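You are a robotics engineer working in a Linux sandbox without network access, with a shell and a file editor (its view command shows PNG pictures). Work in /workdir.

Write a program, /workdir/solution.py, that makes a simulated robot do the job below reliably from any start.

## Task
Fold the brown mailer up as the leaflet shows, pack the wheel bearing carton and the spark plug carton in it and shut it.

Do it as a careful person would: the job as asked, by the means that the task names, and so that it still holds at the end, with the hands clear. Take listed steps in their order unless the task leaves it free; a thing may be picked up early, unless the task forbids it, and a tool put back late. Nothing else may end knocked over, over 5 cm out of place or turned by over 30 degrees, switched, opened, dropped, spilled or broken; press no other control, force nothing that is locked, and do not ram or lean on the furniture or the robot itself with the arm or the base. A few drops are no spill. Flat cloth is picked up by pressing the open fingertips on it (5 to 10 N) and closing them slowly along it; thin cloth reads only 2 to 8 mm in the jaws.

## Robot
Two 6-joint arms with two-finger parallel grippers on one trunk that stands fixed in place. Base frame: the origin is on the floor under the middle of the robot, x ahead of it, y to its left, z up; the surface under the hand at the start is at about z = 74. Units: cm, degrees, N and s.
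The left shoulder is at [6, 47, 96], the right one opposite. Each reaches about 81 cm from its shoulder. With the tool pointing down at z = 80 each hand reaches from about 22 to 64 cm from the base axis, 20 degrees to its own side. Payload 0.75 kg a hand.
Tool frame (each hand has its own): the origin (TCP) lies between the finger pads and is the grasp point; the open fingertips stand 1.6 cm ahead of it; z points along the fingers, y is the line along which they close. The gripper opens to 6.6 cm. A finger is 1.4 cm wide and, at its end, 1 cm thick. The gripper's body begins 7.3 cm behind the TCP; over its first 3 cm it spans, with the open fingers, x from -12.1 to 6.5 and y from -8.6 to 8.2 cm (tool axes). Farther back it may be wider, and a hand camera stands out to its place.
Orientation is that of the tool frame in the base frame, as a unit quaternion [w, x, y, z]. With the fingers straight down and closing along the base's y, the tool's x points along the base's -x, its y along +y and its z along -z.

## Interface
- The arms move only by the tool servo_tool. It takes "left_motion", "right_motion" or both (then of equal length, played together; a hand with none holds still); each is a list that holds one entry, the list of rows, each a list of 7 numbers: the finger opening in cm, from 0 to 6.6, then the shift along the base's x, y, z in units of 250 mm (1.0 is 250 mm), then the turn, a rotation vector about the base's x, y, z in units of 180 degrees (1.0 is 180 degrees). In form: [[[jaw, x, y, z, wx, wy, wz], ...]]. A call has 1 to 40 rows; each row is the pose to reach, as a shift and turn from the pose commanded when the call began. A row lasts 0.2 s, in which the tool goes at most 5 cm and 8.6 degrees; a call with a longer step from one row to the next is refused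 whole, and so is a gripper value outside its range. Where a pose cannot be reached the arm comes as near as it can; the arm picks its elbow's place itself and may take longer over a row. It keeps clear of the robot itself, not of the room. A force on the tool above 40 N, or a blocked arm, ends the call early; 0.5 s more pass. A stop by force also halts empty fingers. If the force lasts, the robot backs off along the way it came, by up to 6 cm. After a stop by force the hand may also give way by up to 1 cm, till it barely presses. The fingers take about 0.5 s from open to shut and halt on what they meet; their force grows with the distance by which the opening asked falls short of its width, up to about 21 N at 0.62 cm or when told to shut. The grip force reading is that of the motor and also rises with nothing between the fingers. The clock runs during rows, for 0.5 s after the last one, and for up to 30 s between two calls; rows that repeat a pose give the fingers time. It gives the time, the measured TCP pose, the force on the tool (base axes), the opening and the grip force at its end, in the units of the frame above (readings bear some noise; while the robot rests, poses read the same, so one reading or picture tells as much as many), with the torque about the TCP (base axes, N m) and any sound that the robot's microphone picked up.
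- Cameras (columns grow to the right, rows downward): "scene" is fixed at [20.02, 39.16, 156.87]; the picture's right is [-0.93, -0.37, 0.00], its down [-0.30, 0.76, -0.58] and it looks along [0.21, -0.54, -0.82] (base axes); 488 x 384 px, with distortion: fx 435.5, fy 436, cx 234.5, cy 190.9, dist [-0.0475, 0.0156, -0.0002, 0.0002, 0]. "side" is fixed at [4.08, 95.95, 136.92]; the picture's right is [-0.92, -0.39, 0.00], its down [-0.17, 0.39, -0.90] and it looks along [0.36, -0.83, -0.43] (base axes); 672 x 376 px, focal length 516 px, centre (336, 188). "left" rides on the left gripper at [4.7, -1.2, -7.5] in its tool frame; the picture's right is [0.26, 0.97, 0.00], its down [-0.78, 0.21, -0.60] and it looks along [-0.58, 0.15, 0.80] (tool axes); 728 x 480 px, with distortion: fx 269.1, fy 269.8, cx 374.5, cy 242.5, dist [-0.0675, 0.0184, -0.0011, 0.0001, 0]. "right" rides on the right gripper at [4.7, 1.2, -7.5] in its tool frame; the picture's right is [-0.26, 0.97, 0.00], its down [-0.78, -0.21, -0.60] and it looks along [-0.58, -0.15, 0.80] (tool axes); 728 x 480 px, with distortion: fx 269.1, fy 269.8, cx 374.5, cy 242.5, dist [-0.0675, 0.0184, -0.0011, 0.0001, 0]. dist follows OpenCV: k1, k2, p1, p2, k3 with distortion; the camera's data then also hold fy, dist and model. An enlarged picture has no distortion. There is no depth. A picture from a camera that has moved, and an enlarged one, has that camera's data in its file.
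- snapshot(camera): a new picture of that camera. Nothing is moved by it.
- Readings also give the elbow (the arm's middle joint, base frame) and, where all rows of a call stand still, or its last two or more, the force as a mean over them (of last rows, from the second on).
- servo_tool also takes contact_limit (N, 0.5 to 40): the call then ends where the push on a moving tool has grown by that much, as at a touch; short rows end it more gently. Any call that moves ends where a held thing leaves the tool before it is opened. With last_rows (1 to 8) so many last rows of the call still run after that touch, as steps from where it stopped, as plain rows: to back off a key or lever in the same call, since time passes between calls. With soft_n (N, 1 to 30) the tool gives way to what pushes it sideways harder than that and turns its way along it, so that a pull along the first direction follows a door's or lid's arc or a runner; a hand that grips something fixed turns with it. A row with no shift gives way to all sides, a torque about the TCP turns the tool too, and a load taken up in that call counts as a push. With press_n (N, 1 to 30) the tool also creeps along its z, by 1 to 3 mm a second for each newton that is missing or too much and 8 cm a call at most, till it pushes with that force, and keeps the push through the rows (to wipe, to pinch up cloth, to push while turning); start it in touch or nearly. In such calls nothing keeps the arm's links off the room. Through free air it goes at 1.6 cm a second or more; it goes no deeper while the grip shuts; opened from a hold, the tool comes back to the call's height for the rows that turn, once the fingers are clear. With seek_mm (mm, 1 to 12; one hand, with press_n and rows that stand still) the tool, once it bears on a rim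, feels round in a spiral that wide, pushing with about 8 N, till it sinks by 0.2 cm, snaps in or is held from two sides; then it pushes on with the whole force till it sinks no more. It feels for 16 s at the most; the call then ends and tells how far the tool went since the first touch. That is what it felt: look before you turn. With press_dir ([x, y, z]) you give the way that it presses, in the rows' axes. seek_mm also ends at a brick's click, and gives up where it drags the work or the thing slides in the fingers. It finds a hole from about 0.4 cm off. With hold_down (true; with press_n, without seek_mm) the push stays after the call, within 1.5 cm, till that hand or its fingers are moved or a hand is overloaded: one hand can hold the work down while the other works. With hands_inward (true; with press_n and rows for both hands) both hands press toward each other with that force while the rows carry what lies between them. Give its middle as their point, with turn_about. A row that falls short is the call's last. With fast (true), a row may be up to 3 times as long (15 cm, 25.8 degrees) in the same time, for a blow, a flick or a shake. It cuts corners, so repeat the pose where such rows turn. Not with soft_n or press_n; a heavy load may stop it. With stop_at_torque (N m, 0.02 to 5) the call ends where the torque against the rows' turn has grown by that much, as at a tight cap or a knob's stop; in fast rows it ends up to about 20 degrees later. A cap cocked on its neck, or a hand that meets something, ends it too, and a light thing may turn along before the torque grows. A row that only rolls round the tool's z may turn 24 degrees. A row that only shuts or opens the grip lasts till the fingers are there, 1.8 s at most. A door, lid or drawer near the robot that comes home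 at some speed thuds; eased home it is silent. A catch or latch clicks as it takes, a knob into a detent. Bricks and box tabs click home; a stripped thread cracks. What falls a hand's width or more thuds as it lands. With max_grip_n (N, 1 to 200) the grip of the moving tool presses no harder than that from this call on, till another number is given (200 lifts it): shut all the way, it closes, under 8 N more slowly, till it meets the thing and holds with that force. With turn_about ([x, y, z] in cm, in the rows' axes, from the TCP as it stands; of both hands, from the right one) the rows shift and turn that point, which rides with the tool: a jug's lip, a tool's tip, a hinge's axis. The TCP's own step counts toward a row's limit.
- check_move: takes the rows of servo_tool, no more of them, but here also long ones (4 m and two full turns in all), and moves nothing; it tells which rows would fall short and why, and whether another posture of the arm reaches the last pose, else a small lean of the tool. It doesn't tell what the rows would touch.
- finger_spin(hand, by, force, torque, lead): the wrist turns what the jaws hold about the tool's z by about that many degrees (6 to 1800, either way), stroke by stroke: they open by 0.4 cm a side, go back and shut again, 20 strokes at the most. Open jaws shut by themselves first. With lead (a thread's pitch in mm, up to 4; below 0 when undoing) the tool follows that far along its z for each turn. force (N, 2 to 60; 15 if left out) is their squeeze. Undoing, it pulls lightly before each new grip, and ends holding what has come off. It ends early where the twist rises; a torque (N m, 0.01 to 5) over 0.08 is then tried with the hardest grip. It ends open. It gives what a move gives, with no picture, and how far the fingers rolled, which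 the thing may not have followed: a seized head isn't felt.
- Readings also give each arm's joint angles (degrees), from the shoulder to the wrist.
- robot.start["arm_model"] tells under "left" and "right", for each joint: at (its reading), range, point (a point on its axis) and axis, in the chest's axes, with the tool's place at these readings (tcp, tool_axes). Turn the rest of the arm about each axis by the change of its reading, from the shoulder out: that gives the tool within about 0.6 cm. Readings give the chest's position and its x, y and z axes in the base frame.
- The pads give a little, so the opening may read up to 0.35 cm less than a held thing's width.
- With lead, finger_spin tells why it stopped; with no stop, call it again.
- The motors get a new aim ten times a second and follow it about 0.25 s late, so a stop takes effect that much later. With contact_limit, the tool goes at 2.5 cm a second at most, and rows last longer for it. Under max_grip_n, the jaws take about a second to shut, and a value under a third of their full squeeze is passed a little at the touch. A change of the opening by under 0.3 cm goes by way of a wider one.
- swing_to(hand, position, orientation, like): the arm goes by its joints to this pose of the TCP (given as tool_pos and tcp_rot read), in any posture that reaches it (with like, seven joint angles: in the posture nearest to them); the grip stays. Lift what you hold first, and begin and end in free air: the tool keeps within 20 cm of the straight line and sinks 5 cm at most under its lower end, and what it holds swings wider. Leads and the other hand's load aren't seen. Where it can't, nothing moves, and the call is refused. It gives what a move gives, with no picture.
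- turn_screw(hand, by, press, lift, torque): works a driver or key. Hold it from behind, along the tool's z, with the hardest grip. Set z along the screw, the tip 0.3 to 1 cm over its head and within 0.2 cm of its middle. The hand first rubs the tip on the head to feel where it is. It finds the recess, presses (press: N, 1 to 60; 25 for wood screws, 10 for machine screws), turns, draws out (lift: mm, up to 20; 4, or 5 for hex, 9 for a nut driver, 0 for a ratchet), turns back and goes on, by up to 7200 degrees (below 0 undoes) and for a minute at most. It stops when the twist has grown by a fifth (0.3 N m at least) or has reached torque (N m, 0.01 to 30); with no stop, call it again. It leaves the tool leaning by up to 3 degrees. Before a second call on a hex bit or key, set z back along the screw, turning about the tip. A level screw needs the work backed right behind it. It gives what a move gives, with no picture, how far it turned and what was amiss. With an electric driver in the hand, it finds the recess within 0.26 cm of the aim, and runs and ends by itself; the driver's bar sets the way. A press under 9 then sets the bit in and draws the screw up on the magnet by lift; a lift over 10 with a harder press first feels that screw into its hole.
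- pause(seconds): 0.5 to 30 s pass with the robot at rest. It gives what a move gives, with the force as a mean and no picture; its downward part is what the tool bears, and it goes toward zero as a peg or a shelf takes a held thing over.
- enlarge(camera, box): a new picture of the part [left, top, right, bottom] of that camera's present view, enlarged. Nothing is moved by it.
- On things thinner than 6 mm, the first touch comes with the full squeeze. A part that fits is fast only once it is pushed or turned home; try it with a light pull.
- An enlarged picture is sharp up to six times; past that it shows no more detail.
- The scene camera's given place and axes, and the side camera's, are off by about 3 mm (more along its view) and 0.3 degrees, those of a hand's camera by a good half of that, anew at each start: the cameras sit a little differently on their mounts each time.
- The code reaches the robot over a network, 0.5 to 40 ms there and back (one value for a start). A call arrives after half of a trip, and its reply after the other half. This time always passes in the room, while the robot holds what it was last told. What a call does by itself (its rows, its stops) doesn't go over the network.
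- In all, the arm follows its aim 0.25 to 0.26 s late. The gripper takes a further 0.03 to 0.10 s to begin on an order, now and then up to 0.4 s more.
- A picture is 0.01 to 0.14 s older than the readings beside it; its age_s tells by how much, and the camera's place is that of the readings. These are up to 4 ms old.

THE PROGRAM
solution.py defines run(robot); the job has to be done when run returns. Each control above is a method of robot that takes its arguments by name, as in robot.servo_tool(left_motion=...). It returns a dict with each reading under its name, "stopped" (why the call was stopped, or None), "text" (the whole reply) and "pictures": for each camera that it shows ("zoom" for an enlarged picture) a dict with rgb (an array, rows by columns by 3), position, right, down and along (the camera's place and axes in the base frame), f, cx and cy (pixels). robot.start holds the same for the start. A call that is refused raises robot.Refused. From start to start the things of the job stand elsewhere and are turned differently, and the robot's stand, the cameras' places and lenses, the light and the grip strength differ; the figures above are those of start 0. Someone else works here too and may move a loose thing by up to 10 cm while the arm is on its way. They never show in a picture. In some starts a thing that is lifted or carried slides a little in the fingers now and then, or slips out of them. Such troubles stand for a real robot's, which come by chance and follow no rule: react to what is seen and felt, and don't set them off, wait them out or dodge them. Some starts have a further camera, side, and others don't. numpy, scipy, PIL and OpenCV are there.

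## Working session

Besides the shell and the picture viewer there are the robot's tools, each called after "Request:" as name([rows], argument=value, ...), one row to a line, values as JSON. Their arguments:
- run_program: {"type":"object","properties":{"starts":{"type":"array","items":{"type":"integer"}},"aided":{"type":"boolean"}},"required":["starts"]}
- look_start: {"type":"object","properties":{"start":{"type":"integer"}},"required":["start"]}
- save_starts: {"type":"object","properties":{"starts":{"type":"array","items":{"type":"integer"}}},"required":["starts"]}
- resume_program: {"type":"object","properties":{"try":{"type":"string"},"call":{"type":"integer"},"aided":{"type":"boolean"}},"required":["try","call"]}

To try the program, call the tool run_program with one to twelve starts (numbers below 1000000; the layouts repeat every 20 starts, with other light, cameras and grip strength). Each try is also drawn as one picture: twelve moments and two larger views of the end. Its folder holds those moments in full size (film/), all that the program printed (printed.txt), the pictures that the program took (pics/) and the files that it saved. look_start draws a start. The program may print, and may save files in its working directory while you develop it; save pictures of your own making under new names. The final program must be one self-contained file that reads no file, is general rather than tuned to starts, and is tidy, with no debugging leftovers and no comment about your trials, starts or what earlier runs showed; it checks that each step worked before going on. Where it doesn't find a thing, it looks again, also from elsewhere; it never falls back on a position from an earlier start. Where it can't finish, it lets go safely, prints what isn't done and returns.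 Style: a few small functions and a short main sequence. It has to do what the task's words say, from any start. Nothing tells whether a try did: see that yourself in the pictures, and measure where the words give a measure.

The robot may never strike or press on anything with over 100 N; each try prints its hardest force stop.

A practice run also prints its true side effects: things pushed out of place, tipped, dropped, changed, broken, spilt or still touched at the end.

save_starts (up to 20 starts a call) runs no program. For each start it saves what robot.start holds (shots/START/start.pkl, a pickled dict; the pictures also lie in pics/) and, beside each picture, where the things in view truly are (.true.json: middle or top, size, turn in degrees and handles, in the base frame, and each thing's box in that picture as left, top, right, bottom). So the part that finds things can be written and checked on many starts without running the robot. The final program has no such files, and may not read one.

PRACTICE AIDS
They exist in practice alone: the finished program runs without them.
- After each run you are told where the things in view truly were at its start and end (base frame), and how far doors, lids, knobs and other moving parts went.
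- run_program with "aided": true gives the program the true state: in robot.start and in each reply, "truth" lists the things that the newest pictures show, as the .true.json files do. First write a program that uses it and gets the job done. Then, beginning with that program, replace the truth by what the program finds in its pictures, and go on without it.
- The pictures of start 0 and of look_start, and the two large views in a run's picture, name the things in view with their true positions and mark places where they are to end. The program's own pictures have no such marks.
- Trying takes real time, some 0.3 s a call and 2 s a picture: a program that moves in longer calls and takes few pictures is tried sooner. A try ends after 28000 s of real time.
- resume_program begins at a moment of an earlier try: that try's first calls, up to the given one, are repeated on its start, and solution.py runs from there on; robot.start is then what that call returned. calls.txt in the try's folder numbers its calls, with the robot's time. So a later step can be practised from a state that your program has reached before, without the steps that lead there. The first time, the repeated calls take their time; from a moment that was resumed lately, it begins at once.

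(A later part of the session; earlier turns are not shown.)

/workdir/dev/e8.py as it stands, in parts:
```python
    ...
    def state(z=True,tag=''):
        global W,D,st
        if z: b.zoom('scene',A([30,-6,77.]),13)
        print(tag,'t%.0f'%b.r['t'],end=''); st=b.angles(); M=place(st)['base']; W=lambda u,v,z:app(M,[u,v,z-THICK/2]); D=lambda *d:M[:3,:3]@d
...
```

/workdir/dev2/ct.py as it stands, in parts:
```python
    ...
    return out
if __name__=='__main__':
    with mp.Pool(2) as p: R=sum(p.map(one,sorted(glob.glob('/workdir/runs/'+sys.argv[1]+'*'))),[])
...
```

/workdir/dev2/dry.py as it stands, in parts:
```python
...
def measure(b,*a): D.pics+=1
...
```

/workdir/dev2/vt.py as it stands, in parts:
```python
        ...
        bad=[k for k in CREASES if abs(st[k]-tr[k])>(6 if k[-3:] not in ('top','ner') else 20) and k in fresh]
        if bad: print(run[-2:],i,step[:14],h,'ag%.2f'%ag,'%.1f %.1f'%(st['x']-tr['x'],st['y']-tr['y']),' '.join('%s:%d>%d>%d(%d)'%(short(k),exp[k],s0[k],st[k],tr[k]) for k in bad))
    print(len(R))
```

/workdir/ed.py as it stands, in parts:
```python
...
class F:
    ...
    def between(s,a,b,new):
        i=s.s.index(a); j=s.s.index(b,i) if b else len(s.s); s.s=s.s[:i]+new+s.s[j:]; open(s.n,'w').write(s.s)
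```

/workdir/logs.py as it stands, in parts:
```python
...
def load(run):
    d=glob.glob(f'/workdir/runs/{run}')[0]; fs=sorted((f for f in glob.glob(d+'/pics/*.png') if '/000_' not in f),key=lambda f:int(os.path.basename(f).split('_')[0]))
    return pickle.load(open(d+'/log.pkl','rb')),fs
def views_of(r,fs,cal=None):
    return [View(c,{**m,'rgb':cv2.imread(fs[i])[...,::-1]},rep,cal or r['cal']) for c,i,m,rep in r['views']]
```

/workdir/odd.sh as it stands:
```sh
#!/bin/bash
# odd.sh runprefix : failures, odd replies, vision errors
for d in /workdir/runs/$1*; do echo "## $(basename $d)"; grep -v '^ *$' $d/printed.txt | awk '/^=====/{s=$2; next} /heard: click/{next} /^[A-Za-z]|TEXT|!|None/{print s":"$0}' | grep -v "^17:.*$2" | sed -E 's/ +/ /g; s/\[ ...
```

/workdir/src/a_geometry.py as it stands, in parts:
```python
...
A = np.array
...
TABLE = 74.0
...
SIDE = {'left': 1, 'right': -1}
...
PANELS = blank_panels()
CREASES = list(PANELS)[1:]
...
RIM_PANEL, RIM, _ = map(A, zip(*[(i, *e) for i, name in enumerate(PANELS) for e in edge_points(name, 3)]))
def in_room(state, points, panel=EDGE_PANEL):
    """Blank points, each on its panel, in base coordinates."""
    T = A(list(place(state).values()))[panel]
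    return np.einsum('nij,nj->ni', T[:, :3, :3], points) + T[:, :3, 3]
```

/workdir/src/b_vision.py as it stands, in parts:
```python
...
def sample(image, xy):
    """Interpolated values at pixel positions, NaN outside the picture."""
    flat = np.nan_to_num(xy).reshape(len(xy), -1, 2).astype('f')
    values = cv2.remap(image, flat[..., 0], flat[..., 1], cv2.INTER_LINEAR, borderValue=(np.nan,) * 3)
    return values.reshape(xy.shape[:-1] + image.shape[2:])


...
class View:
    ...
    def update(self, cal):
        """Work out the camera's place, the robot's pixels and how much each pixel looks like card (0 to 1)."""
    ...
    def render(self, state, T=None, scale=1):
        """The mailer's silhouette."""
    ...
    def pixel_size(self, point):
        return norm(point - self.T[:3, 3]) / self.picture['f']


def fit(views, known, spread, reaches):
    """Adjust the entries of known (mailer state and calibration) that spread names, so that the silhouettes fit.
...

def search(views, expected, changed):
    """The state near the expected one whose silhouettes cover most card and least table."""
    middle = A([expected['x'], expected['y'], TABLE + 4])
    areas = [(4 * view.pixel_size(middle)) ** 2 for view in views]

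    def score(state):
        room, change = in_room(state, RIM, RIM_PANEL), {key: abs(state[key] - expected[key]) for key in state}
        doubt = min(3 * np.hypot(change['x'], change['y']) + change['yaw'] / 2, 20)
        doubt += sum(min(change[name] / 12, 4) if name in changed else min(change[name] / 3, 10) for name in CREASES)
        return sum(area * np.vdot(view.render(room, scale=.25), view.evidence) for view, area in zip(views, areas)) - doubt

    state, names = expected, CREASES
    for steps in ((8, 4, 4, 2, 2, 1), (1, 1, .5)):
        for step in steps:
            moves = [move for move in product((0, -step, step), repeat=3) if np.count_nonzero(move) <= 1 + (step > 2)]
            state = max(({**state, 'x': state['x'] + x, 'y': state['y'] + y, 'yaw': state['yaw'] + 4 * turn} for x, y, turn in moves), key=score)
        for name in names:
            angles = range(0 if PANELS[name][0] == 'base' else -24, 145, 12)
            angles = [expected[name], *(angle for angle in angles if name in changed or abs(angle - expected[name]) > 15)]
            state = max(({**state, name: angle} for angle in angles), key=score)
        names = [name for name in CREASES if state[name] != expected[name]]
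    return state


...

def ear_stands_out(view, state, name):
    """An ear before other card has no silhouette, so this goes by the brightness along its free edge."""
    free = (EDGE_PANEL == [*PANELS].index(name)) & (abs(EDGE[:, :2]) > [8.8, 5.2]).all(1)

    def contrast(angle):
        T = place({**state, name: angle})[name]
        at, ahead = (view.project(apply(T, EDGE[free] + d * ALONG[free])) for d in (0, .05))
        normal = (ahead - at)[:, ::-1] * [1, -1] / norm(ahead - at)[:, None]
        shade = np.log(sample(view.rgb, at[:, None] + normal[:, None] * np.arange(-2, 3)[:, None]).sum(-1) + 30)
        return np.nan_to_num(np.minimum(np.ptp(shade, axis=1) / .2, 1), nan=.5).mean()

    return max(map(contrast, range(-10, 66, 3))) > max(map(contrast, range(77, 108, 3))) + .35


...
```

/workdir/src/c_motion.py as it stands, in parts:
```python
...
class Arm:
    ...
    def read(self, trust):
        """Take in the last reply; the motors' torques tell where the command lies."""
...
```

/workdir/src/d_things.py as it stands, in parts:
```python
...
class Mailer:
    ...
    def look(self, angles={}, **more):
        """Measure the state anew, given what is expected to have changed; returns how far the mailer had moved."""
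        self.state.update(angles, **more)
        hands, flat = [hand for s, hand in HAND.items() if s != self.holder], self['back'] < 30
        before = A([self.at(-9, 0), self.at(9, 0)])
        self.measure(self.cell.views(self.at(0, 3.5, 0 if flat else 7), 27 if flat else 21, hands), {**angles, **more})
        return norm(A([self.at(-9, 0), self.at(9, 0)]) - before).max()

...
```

```bash
cd /workdir && cat logs.py ed.py lib.py; cat /tmp/b3.py; cat dev2/et2.py; ls runs | tail -20; N=14 ./odd.sh 052
```

```text
exec(open('/workdir/lib.py').read())
def load(run):
    d=glob.glob(f'/workdir/runs/{run}')[0]; fs=sorted((f for f in glob.glob(d+'/pics/*.png') if '/000_' not in f),key=lambda f:int(os.path.basename(f).split('_')[0]))
    return pickle.load(open(d+'/log.pkl','rb')),fs
def views_of(r,fs,cal=None):
    return [View(c,{**m,'rgb':cv2.imread(fs[i])[...,::-1]},rep,cal or r['cal']) for c,i,m,rep in r['views']]
import sys
class F:
    def __init__(s,n): s.n='/workdir/src/'+n if '/' not in n else n; s.s=open(s.n).read()
    def rep(s,a,b):
        assert s.s.count(a)==1,(a,s.s.count(a)); s.s=s.s.replace(a,b); open(s.n,'w').write(s.s)
    def between(s,a,b,new):
        i=s.s.index(a); j=s.s.index(b,i) if b else len(s.s); s.s=s.s[:i]+new+s.s[j:]; open(s.n,'w').write(s.s)
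import pickle,json,glob,sys,time,os
for f in sorted(glob.glob('/workdir/src/[ab]_*.py')): exec(open(f).read())
np.set_printoptions(precision=2,suppress=True,linewidth=200)
def shot(n):
    st=pickle.load(open(f'/workdir/shots/{n}/start.pkl','rb')); tr={}
    for f in glob.glob(f'/workdir/shots/{n}/pics/*.true.json'): tr.update({k['name']:k for k in json.load(open(f))['things']})
    return st,tr
def overlay(v,state=None):
    im=v.picture['rgb'][...,::-1].copy(); im[v.robot>.5]=im[v.robot>.5]//2+A([60,0,60],np.uint8)
    if state:
        for p in v.contour(state,v.T)[2]: cv2.circle(im,tuple(np.round(p).astype(int)),1,(0,0,255),-1)
    return im
def montage(ims,cols,W,name='/workdir/pics/m.png'):
    ims=[cv2.resize(i,None,fx=(s:=min(W/i.shape[1],W*.75/i.shape[0])),fy=s,interpolation=cv2.INTER_AREA if s<1 else cv2.INTER_CUBIC) for i in ims]; H=max(i.shape[0] for i in ims)
    out=np.zeros((H*((len(ims)+cols-1)//cols),W*cols,3),np.uint8)
    for k,i in enumerate(ims): out[k//cols*H:k//cols*H+i.shape[0],k%cols*W:k%cols*W+i.shape[1]]=i[:,:W]
    cv2.imwrite(name,out)
exec(open('/workdir/logs.py').read())
for d in sorted(glob.glob('/workdir/runs/05[02]_*')):
    L=pickle.load(open(d+'/log.pkl','rb')); r=[r for r in L if r['kind']=='look' and r['step']=='raise_side[-1]'][0]; T={}
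    for q in L:
        if q['kind'] in('look','peek'): T.update({k:q['true'][k] for k in q['fresh']})
        if q is r: break
    print(d[-9]+d[-2:],*['%.0f'%T.get(k,-99) for k in ('right front ear','right back ear','left front ear','left back ear','left outer','left top')],end=' | ')
exec(open('/workdir/logs.py').read())
import re
def contrasts(view, state, name):
    free = (EDGE_PANEL == [*PANELS].index(name)) & (abs(EDGE[:, :2]) > [8.8, 5.2]).all(1)
    def contrast(angle):
        T = place({**state, name: angle})[name]
        at, ahead = (view.project(apply(T, EDGE[free] + d * ALONG[free])) for d in (0, .05))
        normal = (ahead - at)[:, ::-1] * [1, -1] / norm(ahead - at)[:, None]
        shade = np.log(sample(view.rgb, at[:, None] + normal[:, None] * np.arange(-2, 3)[:, None]).sum(-1) + 30)
        return np.nan_to_num(np.minimum(np.ptp(shade, axis=1) / .2, 1), nan=.5).mean()
    return max(map(contrast, range(-10, 66, 3))), max(map(contrast, range(77, 108, 3)))
ims=[]
for d in sorted(glob.glob('/workdir/runs/05[02]*')):
    run=os.path.basename(d); L,fs=load(run); out=[]
    for i,r in enumerate(L):
        m=re.match(r'fold_ear\[(.*), (.*)\]',r['step'])
        if m and r['kind']=='look' and any('ear' in c for c in r['changed']) and len(r['changed'])==1:
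            n=r['changed'][0]; v=views_of(r,fs)[-1]; a,b=contrasts(v,r['found'],n); tr=r['true'][n]
            out.append('%s%.0f/%.0f'%('!' if tr<70 else '',a*100,b*100))
            if n=='right back ear' and (tr<70 or len(ims)<6 and run[-2:] in('20','22','23','24')):
                im=v.picture['rgb'][...,::-1].copy(); T=place(r['found'])['base']; c=v.project(apply(T,[9,3,3])).astype(int)
                im=cv2.resize(im[max(c[1]-55,0):c[1]+55,max(c[0]-70,0):c[0]+70],None,fx=3,fy=3,interpolation=cv2.INTER_CUBIC); im=np.clip(im*1.8,0,255).astype('u1'); cv2.putText(im,run[2:3]+run[-2:]+' %.0f'%tr,(5,20),0,.7,(255,255,255),2); ims.append(im)
    print(run[2:3],run[-2:],*out,end=' | ')
montage(ims,3,420)
050_start32
050_start33
050_start34
050_start35
050_start36
050_start37
051_start25
052_start20
052_start21
052_start22
052_start25
052_start26
052_start28
052_start30
052_start31
052_start34
052_start37
052_start38
052_start39
053_start31
## 052_start20
4: look a90 t142  Lwin=21 x=36.2 !Lwin=0
5: look a90 t392  front=76 back=91 Lbe=1 Rbe=-14 x=34.9 !Lbe=-12
6: look a87 t402  !Lbe=-12
6: look a87 t410  front=86 back=87 x=38.0 y=0.9 yaw=-89 !Lbe=-12
6: look a87 t442  Rfe=90 !Lbe=-12
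7: look a88 t475  Rbe=90 x=38.4 !Lbe=-12
8: look a89 t488  x=38.0 !Lbe=-12
11:FORCED no straightening
13: look a72 t761  front=74 tuck=-15 Rwin=10 x=38.5 !front=86
14: look a76 t773  back=82 x=38.0 !tuck=0
14: look a75 t795  front=99 Lwin=-4 !front=86
14: look a81 t812  front=99 x=37.9 !tuck=0
15: carton wheel None [36.5, -3.4, 75.0]
15: look a76 t832  tuck=-10 !front=86
## 052_start21
5: look a88 t451  front=75 back=90 Lbe=1 !Lbe=-13 !Rbe=-13
6: look a85 t461  !Lbe=-13
6: look a83 t468  front=86 x=37.9 y=0.8 !Lbe=-13
6: look a85 t501  Rfe=90 x=38.3 !Lbe=-13
7: look a89 t534  Rbe=90 x=38.7 !Lbe=-13
8: look a92 t547  x=38.2 !Lbe=-13 !Rbe=55
8: look a89 t557  !Rbe=55
8: look a87 t567  x=37.7 y=-3.9 !Rbe=55
8: look a90 t600  Lfe=90 !Rbe=55
9: look a91 t634  back=85 Lbe=90 !Rbe=55
10: look a89 t669  Lout=48 !Rbe=55
11: look a91 t693  Ltop=-0 Rbe=90 !Rbe=55
11: look a49 t725  front=71 back=90 tuck=-23 Rbe=90 x=39.0 yaw=-94 e1.0,-0.0,-3 !Rbe=55 !front=86 !back=83
11:roll_side [-1]: the mailer is not seen well enough
## 052_start22
5: TEXT t297 ['stopped in row 2 (right hand): the held thing left the tool; the commanded pose is now the measured one']
5: look a89 t384  front=75 back=92 Lbe=1 x=35.0 !Rbe=-13 !Lbe=-13
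6: look a88 t394  !Lbe=-13
6: look a84 t402  front=88 x=37.9 y=0.8 yaw=-89 !Lbe=-13
6: look a90 t435  Rfe=90 Rbe=-15 !Lbe=-13
7: look a92 t468  back=87 Rbe=90 x=38.5 !Lbe=-13
8: look a91 t480  x=38.1 !Lbe=-13
11:roll_side [-1]: FORCED abort
11: look a86 t662  back=82 Lout=78 Ltop=14 x=38.2 yaw=-91 !Ltop=47 !Lout=50
11: look a83 t678  x=37.6 y=-3.7 !Lout=50
11: TEXT t719 ['stopped in row 40 (left hand): the force on the tool passed its limit at 46 N (the readings are from after the stop); the commanded po
11:roll_side [-1]: stopped in row 40 (left hand): the force on the tool passed its limit at 46 N (the readings are from after the stop); the commanded
11: look a95 t742  Lout=70 Ltop=20 Linn=18 x=37.6 !Ltop=49 !Lout=51
11: TEXT t798 ['stopped in row 2 (left hand): the force on the tool passed its limit at 46 N (the readings are from after the stop); the commanded pos
## 052_start25
1: carton wheel None [26.5, -16.6, 74.8]
5: look a86 t383  front=77 back=87 lid=4 Lbe=1 x=34.9 y=-1.8 !Lbe=-12 !Rbe=-12
6: look a85 t393  !Lbe=-12
6: look a86 t401  front=87 x=37.6 y=0.9 yaw=-90 !Lbe=-12
6: look a88 t434  Rfe=90 x=38.0 !Lbe=-12 !Rfe=78
7: look a79 t467  tuck=8 Rbe=91 x=38.3 y=1.4 yaw=-88 !Lbe=-12 !Rfe=78 !tuck=-0
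8: look a90 t480  tuck=4 x=38.0 !Lbe=-12 !Rfe=78
8: look a89 t490  !Rfe=78
8: look a89 t497  y=-3.9 yaw=-91 !Rfe=78 !Rbe=55
8: look a87 t530  Lfe=91 !Rfe=78 !Rbe=55
9: look a89 t564  back=82 lid=-0 Lbe=93 !Rfe=78 !Rbe=55
10: look a87 t599  Lout=47 !Rfe=78 !Rbe=55
11: look a93 t623  Rfe=90 Rbe=90 !Rfe=78 !Rbe=55
11:roll_side [-1]: FORCED abort
## 052_start26
4: TEXT t254 ["right hand out of reach, approached as far as the arm can: row 5 (row 5: the arm would meet the robot's body; short by 0.3 cm and 0.0 d
5: look a84 t406  front=76 back=91 lid=2 Lbe=1 Rbe=1 !Lbe=-13 !Rbe=-13
6: look a85 t416  !Lbe=-13
6: look a80 t425  front=85 x=38.0 y=0.7 !Lbe=-13
6: look a81 t458  Rfe=90 !Lbe=-13
11:roll_side [-1]: FORCED abort
11: look a87 t686  back=82 Lout=94 Ltop=-1 yaw=-91 !Ltop=46 !Lout=50
11: look a71 t704  front=99 y=-3.6 !front=87 !Lout=50
11: look a70 t728  front=99 Lout=94 Ltop=-1 Linn=-1 !front=87
11: TEXT t745 ['stopped in row 2 (left hand): the force on the tool passed its limit at 49 N (the readings are from after the stop); the commanded pos
11:roll_side [-1]: stopped in row 2 (left hand): the force on the tool passed its limit at 49 N (the readings are from after the stop); the commanded 
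11: look a89 t767  Ltop=12 Linn=-1 Lfe=85 y=-3.7 !Ltop=50 !Lout=51
11: look a81 t783  x=37.5 !Lfe=91
11: look a84 t805  Lout=90 Ltop=12 Linn=-1 !Lfe=91
## 052_start28
2:set_aside ['spark plug carton']: the carton is not in the fingers
4: look a89 t197  Rwin=16 x=36.3 y=-0.7 !Rwin=1
5: look a88 t422  front=76 back=90 lid=3 Lbe=1 x=34.9 !Rbe=-13 !Lbe=-13
6: look a86 t432  !Lbe=-13
6: look a82 t439  front=87 tuck=-5 x=37.8 y=0.8 yaw=-89 !Lbe=-13
6: look a85 t472  Rfe=90 x=38.3 !Rfe=79 !Lbe=-13
7: look a85 t505  back=83 Rbe=90 !Rfe=79 !Lbe=-13
8: look a88 t519  x=37.8 !Rfe=79 !Lbe=-13
8: look a85 t529  !Rfe=79
8: look a84 t536  y=-3.9 !Rfe=79
8: look a84 t570  Lfe=90 !Rfe=79
9: look a93 t603  Lbe=92 !Rfe=79
10: look a89 t639  tuck=-1 Lout=46 !Rfe=79
11: look a94 t663  Rfe=90 x=37.8 !Rfe=79
## 052_start30
1: carton wheel None [51.7, -25.5, 74.8]
1: carton wheel None [51.7, -25.5, 74.8]
2:set_aside ['spark plug carton']: the carton is not in the fingers
5: look a85 t552  front=73 back=91 lid=1 Lbe=-0 x=35.0 !Lbe=-13 !Rbe=-13
6: look a81 t562  !Lbe=-13
6: look a77 t569  front=83 x=37.9 y=0.7 yaw=-90 !Lbe=-13
6: look a81 t602  Rfe=90 y=0.3 !Lbe=-13
7: look a87 t636  Rbe=90 !Lbe=-13
8: look a90 t648  back=86 y=0.7 !Lbe=-13
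8: look a88 t699  Lfe=90 x=38.2 !Lfe=77
9: look a93 t733  Lbe=90 !Lfe=77
10: look a68 t768  Lout=43 !Lfe=78
11: look a71 t792  Lout=43 Ltop=-1 x=38.1 !Lfe=77
11:roll_side [-1]: FORCED abort
## 052_start31
2: TEXT t90 ["right hand out of reach, approached as far as the arm can: row 3 (row 3: the arm would meet the robot's body; short by 2.1 cm and 1.0 de
2: TEXT t90 ["right hand out of reach, approached as far as the arm can: row 2 (row 2: the arm would meet the robot's body; short by 1.0 cm and 0.0 de
2: TEXT t91 ["right hand out of reach, approached as far as the arm can: row 1 (row 1: the arm would meet the robot's body; short by 2.4 cm and 1.0 de
2: TEXT t92 ["right hand out of reach, approached as far as the arm can: row 1 (row 1: the arm would meet the robot's body; short by 2.5 cm and 0.0 de
2: TEXT t92 ["right hand out of reach, approached as far as the arm can: row 1 (row 1: the arm would meet the robot's body; short by 2.6 cm and 0.0 de
2: TEXT t94 ["right hand out of reach, approached as far as the arm can: row 2 (row 2: the arm would meet the robot's body; short by 2.3 cm and 0.0 de
2:set_aside ['spark plug carton']: the carton is not in the fingers
2: TEXT t117 ["right hand out of reach, approached as far as the arm can: row 3 (row 3: the arm would meet the robot's body; short by 2.0 cm and 1.0 d
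2: TEXT t118 ["right hand out of reach, approached as far as the arm can: row 3 (row 3: the arm would meet the robot's body; short by 0.8 cm and 0.0 d
2: TEXT t119 ["right hand out of reach, approached as far as the arm can: row 1 (row 1: the arm would meet the robot's body; short by 1.6 cm and 0.0 d
2: TEXT t120 ["right hand out of reach, approached as far as the arm can: row 1 (row 1: the arm would meet the robot's body; short by 1.5 cm and 1.0 d
2: TEXT t120 ["right hand out of reach, approached as far as the arm can: row 1 (row 1: the arm would meet the robot's body; short by 1.6 cm and 1.0 d
2: TEXT t121 ["right hand out of reach, approached as far as the arm can: row 2 (row 2: the arm would meet the robot's body; short by 1.6 cm and 0.0 d
2:set_aside ['spark plug carton']: the carton is not in the fingers
## 052_start34
5: TEXT t359 ['stopped in row 9 (left hand): the force on the tool passed its limit at 40 N (the readings are from after the stop); the commanded pose
5:raise_back : stopped in row 9 (left hand): the force on the tool passed its limit at 40 N (the readings are from after the stop); the commanded pose
5: look a85 t492  back=91 Lbe=0 Rbe=-15 x=34.5 y=-1.1 !Lbe=-13
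6: look a91 t502  front=75 !Lbe=-13
6: look a86 t512  front=86 x=38.0 y=0.9 yaw=-89 !Lbe=-13
6: look a91 t544  Rfe=90 y=0.5 !Lbe=-13
7: look a90 t578  back=87 Rbe=90 x=38.4 !Lbe=-13
8: look a90 t590  x=38.0 !Lbe=-13
11:FORCED no straightening
14: look a91 t876  Lwin=-4 x=37.7 !tuck=0
14: look a93 t897  back=82 !tuck=0
14: look a92 t914  Rwin=6 y=1.1 !tuck=0
15: look a92 t936  !tuck=0
15: look a93 t952  y=1.1 !tuck=0
## 052_start37
1:set_aside ['wheel bearing carton']: the carton is not in the fingers
5: look a92 t474  front=76 back=91 Lbe=1 Rbe=-14 x=35.1 !Lbe=-13
6: look a92 t484  !Lbe=-13
6: look a88 t492  front=87 x=37.7 y=0.7 yaw=-90 !Lbe=-13
6: look a91 t525  back=87 Rfe=90 !Lbe=-13
7: look a91 t558  Rbe=90 x=38.2 !Lbe=-13
8: look a91 t571  !Lbe=-13
11:FORCED no straightening
11: TEXT t710 ['stopped in row 3 (left hand): the held thing left the tool; the commanded pose is now the measured one']
13: TEXT t829 ['stopped in row 3 (right hand): the held thing left the tool; the commanded pose is now the measured one']
15: carton wheel None [37.7, -3.3, 75.0]
16: look a76 t949  front=98 y=-3.9 !front=84
16: look a79 t980  tuck=49 Rtop=90 !front=83
18: look a76 t1030  !front=83
## 052_start38
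5: look a85 t369  front=75 back=90 Lbe=-0 !Lbe=-13 !Rbe=-13
6: look a83 t379  !Lbe=-13
6: look a81 t388  front=86 x=37.8 y=0.7 !Lbe=-13
6: look a83 t421  Rfe=90 x=38.2 !Rfe=78 !Lbe=-13
7: look a84 t454  back=85 Rbe=90 !Rfe=78 !Lbe=-13
8: look a87 t467  !Rfe=78 !Lbe=-13
8: look a85 t478  !Rfe=78
8: look a83 t485  x=37.7 y=-3.8 !Rfe=78
8: look a85 t518  Lfe=90 !Rfe=78
9: look a91 t552  Lbe=91 !Rfe=78
10: look a88 t587  Lout=47 !Rfe=78
11: look a92 t611  Lwin=1 Rfe=90 Rbe=91 !Rfe=78
11: look a69 t642  front=80 back=86 tuck=-16 Rfe=90 Rbe=91 x=38.5 y=-4.2 !Rfe=78
12: look a88 t655  front=85 x=37.7 !Rfe=78 !tuck=-0
## 052_start39
5: look a88 t408  front=76 back=90 Lbe=0 !Rbe=-13 !Lbe=-13
6: look a87 t418  !Lbe=-13
6: look a85 t427  front=86 x=37.8 y=0.8 yaw=-90 !Lbe=-13
6: look a85 t460  Rfe=90 !Lbe=-13
7: look a90 t493  back=85 Rbe=90 x=38.2 !Lbe=-13
8: look a90 t506  !Lbe=-13
11:roll_side [-1]: FORCED abort
11: look a88 t690  back=87 tuck=5 Lout=95 !Ltop=52 !Lout=50
11: TEXT t746 ['stopped in row 1 (left hand): the force on the tool passed its limit at 48 N (the readings are from after the stop); the commanded pos
11:roll_side [-1]: stopped in row 1 (left hand): the force on the tool passed its limit at 48 N (the readings are from after the stop); the commanded 
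11: look a90 t768  tuck=1 Ltop=11 Linn=0 Lbe=85 !Ltop=53 !Lout=51
11: TEXT t823 ['stopped in row 2 (left hand): the force on the tool passed its limit at 43 N (the readings are from after the stop); the commanded pos
11:roll_side [-1]: stopped in row 2 (left hand): the force on the tool passed its limit at 43 N (the readings are from after the stop); the commanded 
11: look a89 t846  Ltop=11 Linn=1 x=37.9 !Ltop=54 !Lout=51
```

```bash
cd /workdir && cat > dev2/vb.py <<'EOF'
exec(open('/workdir/logs.py').read())
import multiprocessing as mp, random
cv2.setNumThreads(1)
def short(k): return ''.join(w[0].upper() if w in SIDE else w[:1] if len(k.split()) == 3 else w[:3] for w in k.split()) if ' ' in k else k
def bad(st,r):
    tr=r['true']; out=[]
    for k in r['fresh']:
        if 'ear' in k or 'inner' in k: continue
        a,b=st[k],tr[k]
        if 'top' in k:
            k2=k.replace('top','inner')
            if k2 in r['fresh']: a+=st[k2]; b+=tr[k2]
        if abs(a-b)>(30 if 'top' in k else 16 if 'wing' in k else 8): out.append(k)
    return out
def one(a):
    run,i=a; L,fs=load(run); r=L[i]; vs=views_of(r,fs); exp=dict(r['expected']); t=time.time()
    st,ag=measure(vs,exp,r['cal'],r['changed'])
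    return run,i,r,st,ag,time.time()-t
if __name__=='__main__':
    jobs=[]; good=[]
    for d in sorted(glob.glob('/workdir/runs/'+sys.argv[1]+'*')):
        run=os.path.basename(d); L,fs=load(run)
        if not fs: continue
        for i,r in enumerate(L):
            if r['kind']!='look' or not r['true']: continue
            if bad(r['found'],r) and not bad(r['expected'],{**r,'fresh':[k for k in bad(r['found'],r) if k not in r['changed']]}) or bad(r['found'],r) and len(r['changed'])>10: jobs.append((run,i))
            elif not bad(r['found'],r): good.append((run,i))
    random.seed(1); n=len(jobs); jobs+=random.sample(good,int(sys.argv[2]) if len(sys.argv)>2 else 0)
    with mp.Pool(2) as p: R=p.map(one,jobs,1)
    for j,(run,i,r,st,ag,t) in enumerate(R):
        b=bad(st,r); tr=r['true']
        if b: print('B' if j<n else 'G',run[2:3],run[-2:],i,r['step'][:14],r['holder'],len(r['changed']),len(r['views']),'ag%.2f'%ag,'%.1f %.1f'%(st['x']-tr['x'],st['y']-tr['y']),' '.join('%s:%d>%d(%d)'%(short(k),r['expected'][k],st[k],tr[k]) for k in b))
    print(n,'bad before;',sum(bool(bad(x[3],x[2])) for x in R[:n]),'still;',sum(bool(bad(x[3],x[2])) for x in R[n:]),'new; time',np.mean([x[5] for x in R]))
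EOF
time python3 dev2/vb.py '05[02]' 0
```

```text
B 0 21 56 roll_side[-1] 1 3 3 ag0.89 0.1 -0.2 Ltop:50>50(78)
B 0 21 59 roll_side[-1] 1 4 3 ag0.91 0.1 -0.4 Ltop:53>53(78)
B 0 21 65 roll_side[-1] 1 4 3 ag0.92 0.1 -0.2 Ltop:55>55(80)
B 0 21 71 roll_side[-1] 1 4 3 ag0.93 0.1 -0.2 Ltop:57>57(79)
B 0 21 75 roll_side[-1] 0 16 4 ag0.65 1.0 0.1 Lwin:1>24(0)
B 0 21 78 roll_side[-1] 1 4 3 ag0.93 0.2 -0.3 Ltop:57>57(79)
B 0 23 63 fold_tuck[-1] 1 4 3 ag0.74 -0.2 0.3 front:83>97(84)
B 0 23 71 fold_wing[1] -1 1 3 ag0.82 -0.6 0.3 front:83>100(82)
B 0 24 52 roll_side[-1] 1 3 3 ag0.72 0.1 0.2 lid:0>15(0)
B 0 25 49 roll_side[-1] 1 3 3 ag0.89 -0.1 -0.3 Ltop:50>51(82)
B 0 27 32 fold_ear[1, 1] -1 1 3 ag0.84 -0.2 0.3 Lwin:0>-26(-1) tuck:-1>-23(0)
B 0 27 73 fold_wing[1] -1 1 3 ag0.93 -0.2 0.4 tuck:46>70(45)
B 0 33 32 fold_ear[1, 1] -1 1 3 ag0.82 -0.2 0.1 tuck:0>-19(0)
B 0 33 50 roll_side[1] -1 3 3 ag0.68 0.1 0.3 front:85>76(86)
B 0 34 38 fold_ear[1, 1] -1 1 3 ag0.65 -0.0 0.5 lid:2>-24(0)
B 0 35 71 fold_tuck[-1] 1 4 3 ag0.81 0.4 0.3 front:83>97(84)
B 0 36 44 raise_back[] 0 3 4 ag0.83 -0.2 0.3 Lwin:1>17(1)
B 0 36 97 fold_wing[1] -1 1 3 ag0.77 -0.3 0.3 lid:0>16(1)
B 0 37 42 fold_ear[1, 1] -1 1 3 ag0.81 -0.0 -0.3 Lwin:2>-22(-1) tuck:-1>-22(0)
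B 0 37 55 roll_side[-1] 1 3 3 ag0.77 -0.0 -0.1 Ltop:50>50(81)
B 0 37 56 roll_side[-1] 0 16 4 ag0.88 -0.1 -0.2 Lwin:-21>-21(0) tuck:-20>-9(0)
B 0 37 63 roll_side[-1] 0 16 4 ag0.86 -0.1 -0.2 tuck:-6>-24(0)
B 0 37 72 roll_side[-1] 1 3 3 ag0.86 -0.0 -0.1 Ltop:50>49(93)
B 0 37 73 roll_side[-1] 0 16 4 ag0.87 -0.1 -0.2 Ltop:49>53(93) tuck:-23>-22(0)
B 0 37 82 roll_side[-1] 1 3 3 ag0.84 0.0 -0.1 Ltop:50>50(93)
B 0 37 83 roll_side[-1] 0 16 4 ag0.97 0.0 -0.2 Ltop:50>53(93)
B 0 37 92 roll_side[-1] 1 3 3 ag0.89 -0.0 -0.2 Ltop:50>48(94)
B 2 20 14 raise_front[] 0 0 4 ag0.90 0.8 0.1 Lwin:0>21(0)
B 2 20 52 roll_side[1] -1 3 3 ag0.72 1.0 0.3 front:86>73(86)
B 2 21 53 roll_side[-1] 1 3 3 ag0.49 1.2 -0.3 front:85>70(86)
B 2 21 54 roll_side[-1] 0 16 4 ag0.72 0.3 -0.1 Lwin:0>25(0)
B 2 22 42 roll_side[-1] 0 16 4 ag0.86 0.5 -0.0 Lout:47>77(49) Ltop:0>14(46)
B 2 22 49 roll_side[-1] 0 16 4 ag0.95 0.6 0.0 Lout:77>70(50)
B 2 22 56 roll_side[-1] 0 16 4 ag0.96 0.6 -0.0 Lout:67>61(51)
B 2 22 76 raise_side[1] -1 1 3 ag0.82 0.6 -0.0 lid:0>-15(-1)
B 2 22 81 roll_side[1] 0 16 4 ag0.92 0.6 -0.0 Rout:47>119(73) Rwin:4>36(67) Rtop:1>0(65)
B 2 22 94 roll_side[1] 0 16 4 ag0.92 0.6 -0.0 Rout:118>120(71) Rtop:0>0(82)
B 2 22 101 roll_side[1] 0 16 4 ag0.95 0.6 0.0 Rout:120>120(80) Rtop:0>0(74)
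B 2 22 112 roll_side[1] -1 3 3 ag0.87 0.6 -0.0 Rout:90>84(66)
B 2 22 113 roll_side[1] 0 16 4 ag0.95 0.6 -0.0 Rtop:90>87(80)
B 2 25 34 fold_ear[1, 1] -1 1 3 ag0.79 -0.1 -0.3 tuck:0>8(0)
B 2 25 45 roll_side[-1] 0 16 4 ag0.87 -0.1 -0.2 Lout:46>83(49) Ltop:2>12(53)
B 2 25 57 roll_side[-1] 0 16 4 ag0.89 -0.1 -0.3 tuck:0>9(0)
B 2 26 45 roll_side[-1] 0 16 4 ag0.87 0.0 -0.1 Lout:48>93(49) Ltop:0>-1(46)
B 2 26 52 roll_side[-1] 0 16 4 ag0.89 -0.1 -0.1 Lout:93>89(51) Ltop:-1>12(50)
B 2 26 60 roll_side[-1] 0 16 4 ag0.89 -0.1 -0.1 Lout:89>95(51) Ltop:12>13(59)
B 2 26 71 roll_side[-1] 0 16 4 ag0.85 0.1 -0.2 Lout:95>116(49) Ltop:13>11(52)
B 2 28 49 roll_side[-1] 0 16 4 ag0.69 0.9 0.3 Lout:45>79(48) Ltop:2>4(44)
B 2 28 56 roll_side[-1] 0 16 4 ag0.87 0.6 0.1 Lout:78>82(50) Ltop:4>5(49)
B 2 28 63 roll_side[-1] 0 16 4 ag0.87 0.6 0.1 Lout:82>83(51) Ltop:5>7(54)
B 2 28 71 roll_side[-1] 0 16 4 ag0.89 0.6 0.1 Lout:83>77(51) Ltop:7>13(55)
B 2 30 73 roll_side[-1] 0 16 4 ag0.95 -0.6 0.1 Lout:41>65(50)
B 2 30 90 roll_side[1] 0 16 4 ag0.92 -0.5 0.2 Rout:47>121(77) Rtop:0>0(75)
B 2 30 102 roll_side[1] 0 16 4 ag0.92 -0.5 0.2 Rout:88>71(63) Rtop:90>88(93)
B 2 31 34 raise_front[] 0 0 4 ag0.90 0.4 0.0 Lwin:0>23(0)
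B 2 31 76 roll_side[1] -1 3 3 ag0.51 1.2 0.1 Lwin:1>17(0)
B 2 31 77 roll_side[1] 0 16 4 ag0.94 0.4 0.1 tuck:0>-8(0)
B 2 37 78 fold_tuck[-1] 1 4 3 ag0.76 0.1 -0.1 front:83>97(84)
B 2 39 45 roll_side[-1] 0 16 4 ag0.88 0.3 -0.0 Lout:46>95(49) Ltop:1>1(52)
B 2 39 52 roll_side[-1] 0 16 4 ag0.90 0.3 -0.1 Lout:95>92(50) Ltop:1>10(53)
B 2 39 59 roll_side[-1] 0 16 4 ag0.89 0.3 -0.1 Lout:92>92(51) Ltop:10>11(53)
B 2 39 70 roll_side[-1] 0 16 4 ag0.85 0.3 -0.1 Lout:92>115(49) Ltop:11>9(48)
285 bad before; 62 still; 0 new; time 1.3895849972440486
real	4m13.413s
user	7m41.581s
sys	0m17.178s
```

```bash
cd /workdir && cat > dev2/vc.py <<'EOF'
exec(open('/workdir/dev2/vb.py').read().split("def one")[0])
def area(views,state):
    middle = A([state['x'], state['y'], TABLE + 4]); room=in_room(state, RIM, RIM_PANEL)
    return sum((4 * v.pixel_size(middle)) ** 2 * np.vdot(v.render(room, scale=.25), v.evidence) for v in views)
def one(a):
    run,i=a; L,fs=load(run); r=L[i]; vs=views_of(r,fs); exp=dict(r['expected'])
    st,ag=measure(vs,exp,r['cal'],r['changed'])
    T={}
    for q in L[:i+1]:
        if q['kind'] in('look','peek') and q['true']: T.update({k:q['true'][k] for k in q['fresh']})
    s0=[q for q in L if q['kind']=='look'][0]; off={k:s0['found'][k]-s0['true'][k] for k in ('x','y','yaw')}
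    tr={**r['true'],**T}
    for k in off: tr[k]+=off[k]
    spread = {'x': .7, 'y': .7, 'yaw': 3, **{name: 3 for name in CREASES}}
    for view in vs: spread[view.camera + ' mount'] = np.repeat((.06, .2) if view.camera in SIDE else (.03, .04), 3)
    kn,ag2=fit(vs,{**r['cal'],**tr},spread,(12,6,3)); s2={k:kn[k] for k in st}
    return '%s %d %s ag %.2f/%.2f  dArea %.1f  %s'%(run[2:3]+run[-2:],i,r['step'][:12],ag,ag2,area(vs,s2)-area(vs,st),' '.join('%s:%d>%d/%d(%d)'%(short(k),exp[k],st[k],s2[k],tr[k]) for k in bad(st,r)))
C='0 21 75,0 23 63,0 23 71,0 24 52,0 27 32,0 27 73,0 33 32,0 33 50,0 34 38,0 35 71,0 36 44,0 36 97,0 37 42,0 37 63,2 20 14,2 20 52,2 21 53,2 21 54,2 22 42,2 22 49,2 22 76,2 22 81,2 22 112,2 25 34,2 25 45,2 26 45,2 26 52,2 28 49,2 28 56,2 30 73,2 30 90,2 30 102,2 31 34,2 31 76,2 37 78,2 39 45'
jobs=[('05%s_start%s'%tuple(c.split()[:2]),int(c.split()[2])) for c in C.split(',')]
if __name__=='__main__':
    with mp.Pool(2) as p: print('\n'.join(p.map(one,jobs,1)))
EOF
time python3 dev2/vc.py
```

```text
021 75 roll_side[-1 ag 0.65/0.95  dArea 22.2  Lwin:1>24/0(0)
023 63 fold_tuck[-1 ag 0.74/0.91  dArea 4.0  front:83>97/83(84)
023 71 fold_wing[1] ag 0.82/0.93  dArea -11.8  front:83>100/82(82)
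024 52 roll_side[-1 ag 0.72/0.91  dArea 8.2  lid:0>15/0(0)
027 32 fold_ear[1,  ag 0.84/0.97  dArea 15.0  Lwin:0>-26/-2(-1) tuck:-1>-23/0(0)
027 73 fold_wing[1] ag 0.93/0.95  dArea 3.1  tuck:46>70/45(45)
033 32 fold_ear[1,  ag 0.82/0.94  dArea 8.7  tuck:0>-19/0(0)
033 50 roll_side[1] ag 0.68/0.90  dArea 7.9  front:85>76/85(86)
034 38 fold_ear[1,  ag 0.65/0.92  dArea 22.3  lid:2>-24/0(0)
035 71 fold_tuck[-1 ag 0.81/0.93  dArea 0.8  front:83>97/83(84)
036 44 raise_back[] ag 0.83/0.55  dArea -341.0  Lwin:1>17/1(1)
036 97 fold_wing[1] ag 0.77/0.96  dArea 25.7  lid:0>16/1(1)
037 42 fold_ear[1,  ag 0.81/0.96  dArea 22.6  Lwin:2>-22/-2(-1) tuck:-1>-22/0(0)
037 63 roll_side[-1 ag 0.86/0.96  dArea 22.4  tuck:-6>-24/0(0)
220 14 raise_front[ ag 0.90/0.94  dArea 24.5  Lwin:0>21/0(0)
220 52 roll_side[1] ag 0.72/0.93  dArea 12.4  front:86>73/86(86)
221 53 roll_side[-1 ag 0.49/0.92  dArea 21.9  front:85>70/85(86)
221 54 roll_side[-1 ag 0.72/0.95  dArea 28.1  Lwin:0>25/0(0)
222 42 roll_side[-1 ag 0.86/0.96  dArea 10.7  Lout:47>77/49(49) Ltop:0>14/46(46)
222 49 roll_side[-1 ag 0.95/0.97  dArea 0.3  Lout:77>70/50(50)
222 76 raise_side[1 ag 0.82/0.96  dArea 6.3  lid:0>-15/-1(-1)
222 81 roll_side[1] ag 0.92/0.90  dArea -5.6  Rwin:4>36/67(67) Rtop:1>0/66(65) Rout:47>119/73(73)
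222 112 roll_side[1] ag 0.87/0.96  dArea 0.7  Rout:90>84/65(66)
225 34 fold_ear[1,  ag 0.79/0.94  dArea 10.7  tuck:0>8/0(0)
225 45 roll_side[-1 ag 0.87/0.96  dArea 10.4  Lout:46>83/48(49) Ltop:2>12/53(53)
226 45 roll_side[-1 ag 0.87/0.93  dArea 3.7  Lout:48>93/49(49) Ltop:0>-1/45(46)
226 52 roll_side[-1 ag 0.89/0.95  dArea 5.0  Lout:93>89/49(51) Ltop:-1>12/50(50)
228 49 roll_side[-1 ag 0.69/0.94  dArea 18.6  Lout:45>79/48(48) Ltop:2>4/43(44)
228 56 roll_side[-1 ag 0.87/0.97  dArea 10.1  Lout:78>82/50(50) Ltop:4>5/49(49)
230 73 roll_side[-1 ag 0.95/0.95  dArea 1.6  Lout:41>65/49(50)
230 90 roll_side[1] ag 0.92/0.94  dArea 2.0  Rtop:0>0/75(75) Rout:47>121/78(77)
230 102 roll_side[1] ag 0.92/0.93  dArea -1.9  Rtop:90>88/93(93) Rout:88>71/63(63)
231 34 raise_front[ ag 0.90/0.94  dArea 20.1  Lwin:0>23/0(0)
231 76 roll_side[1] ag 0.51/0.97  dArea 35.8  Lwin:1>17/0(0)
237 78 fold_tuck[-1 ag 0.76/0.91  dArea 1.2  front:83>97/84(84)
239 45 roll_side[-1 ag 0.88/0.95  dArea 6.1  Lout:46>95/49(49) Ltop:1>1/52(52)
real	0m41.679s
user	1m19.432s
sys	0m0.806s
```

```bash
cd /workdir && cp src/b_vision.py dev2/b_vision_old.txt && python3 - <<'EOF'
from ed import F
f=F('b_vision.py')
f.between('def search(views, expected, changed):','def ear_stands_out','''def search(views, start, expected, changed, creases):
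    """Shift start and bend these creases until the silhouettes cover most card and least table."""
    middle = A([start['x'], start['y'], TABLE + 4])
    areas = [(4 * view.pixel_size(middle)) ** 2 for view in views]

    def score(state):
        room, change = in_room(state, RIM, RIM_PANEL), {key: abs(state[key] - expected[key]) for key in state}
        doubt = min(3 * np.hypot(change['x'], change['y']) + change['yaw'] / 2, 20)
        doubt += sum(min(change[name] / 12, 4) if name in changed else min(change[name] / 3, 10) for name in CREASES)
        return sum(area * np.vdot(view.render(room, scale=.25), view.evidence) for view, area in zip(views, areas)) - doubt

    def angles(name):
        grid = range(0 if PANELS[name][0] == 'base' else -24, 145, 12)
        return [state[name], expected[name], *(angle for angle in grid if name in changed or abs(angle - expected[name]) > 15)]

    state = start
    for steps in ((8, 4, 4, 2, 2, 1), (1, 1, .5)):
        for step in steps:
            moves = [move for move in product((0, -step, step), repeat=3) if np.count_nonzero(move) <= 1 + (step > 2)]
            state = max(({**state, 'x': state['x'] + x, 'y': state['y'] + y, 'yaw': state['yaw'] + 4 * turn} for x, y, turn in moves), key=score)
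        for name in (name for name in CREASES if name in creases):
            pair = [name] + [child for child in changed if PANELS[child][0] == name and 'outer' in name]
            state = max(({**state, **dict(zip(pair, values))} for values in product(*map(angles, pair))), key=score)
        creases = [name for name in creases if state[name] != start[name]]
    return state


def measure(views, expected, cal, changed):
    """The mailer's state and the share of its contour that was found; bolder guesses are tried while that is low."""
    def refine(state, reaches=(12, 6, 3)):
        spread = {name: 8 if name in changed or state[name] != expected[name] else 2 + 2 * (name == 'back') for name in CREASES}
        spread.update({view.camera + ' mount': np.repeat((.06, .2) if view.camera in SIDE else (.03, .04), 3) for view in views})
        known, agreement = fit(views, {**cal, **state}, {**spread, 'x': .7, 'y': .7, 'yaw': 3}, reaches)
        return {key: float(known[key]) for key in state}, agreement

    best = refine(search(views, expected, expected, changed, changed))
    for guess in (lambda: refine(expected, (20, 12, 6, 3)), lambda: refine(search(views, best[0], expected, changed, CREASES)),
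                  lambda: refine(search(views, expected, expected, CREASES, CREASES))):
        if best[1] < .92:
            best = max(best, guess(), key=lambda result: result[1] + .02 * (result is best))
    return best


''')
EOF
cat > dev2/vs.py <<'EOF'
exec(open('/workdir/dev2/vb.py').read().split("def one")[0])
def one(run):
    L,fs=load(run); st=None; prev=None; out=[]; n=0; t0=time.process_time(); nb=0; ags=[]
    for i,r in enumerate(L):
        if r['kind']!='look' or not r['true']: continue
        exp=dict(r['expected'])
        if st: exp={k:(st[k] if exp[k]==prev[k] else exp[k]) for k in exp}
        prev=r['found']; s,ag=measure(views_of(r,fs),exp,r['cal'],r['changed']); n+=1; ags.append(ag)
        if not st: off={k:s[k]-r['true'][k] for k in 'xy'}
        if ag>.55 or not st: st=s
        if r['found'] is not None and i+1<len(L):
            nxt=[q for q in L[i+1:] if q['kind']=='look']
            if nxt and nxt[0]['expected']['x']==r['expected']['x']: prev=r['expected']
        b=bad(s,r); tr=r['true']; nb+=bool(bad(r['found'],r)); e=np.hypot(*[s[k]-tr[k]-off[k] for k in 'xy'])
        if b or e>.5 or ag<.8: out.append(' '.join(map(str,(run[2:3]+run[-2:],i,r['step'][:14],r['holder'],len(r['changed']),'ag%.2f e%.1f'%(ag,e),*('%s:%d>%d(%d)'%(short(k),exp[k],s[k],tr[k]) for k in b)))))
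    return '\n'.join(out+['== %s n=%d before %d now %d mean ag %.3f cpu %.1f'%(run,n,nb,len(out),np.mean(ags),(time.process_time()-t0)/n)])
if __name__=='__main__':
    with mp.Pool(2) as p:
        for o in p.imap(one,[os.path.basename(d) for a in sys.argv[1:] for d in sorted(glob.glob('/workdir/runs/'+a+'*'))]): print(o,flush=True)
EOF
time python3 dev2/vs.py 052_start2[0128]
```

```text
multiprocessing.pool.RemoteTraceback: 
"""
Traceback (most recent call last):
  File "/workdir/dev2/vs.py", line 8, in one
    prev=r['found']; s,ag=measure(views_of(r,fs),exp,r['cal'],r['changed']); n+=1; ags.append(ag)
                          ~~~~~~~^^^^^^^^^^^^^^^^^^^^^^^^^^^^^^^^^^^^^^^^^^
  File "<string>", line 212, in measure
  File "<string>", line 198, in search
KeyError: 'x'
"""

The above exception was the direct cause of the following exception:

Traceback (most recent call last):
  File "/workdir/dev2/vs.py", line 19, in <module>
    for o in p.imap(one,[os.path.basename(d) for a in sys.argv[1:] for d in sorted(glob.glob('/workdir/runs/'+a+'*'))]): print(o,flush=True)
             ~~~~~~^^^^^^^^^^^^^^^^^^^^^^^^^^^^^^^^^^^^^^^^^^^^^^^^^^^^^^^^^^^^^^^^^^^^^^^^^^^^^^^^^^^^^^^^^^^^^^^^^^^^
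KeyError: 'x'

real	0m41.229s
user	1m17.916s
sys	0m1.222s
```

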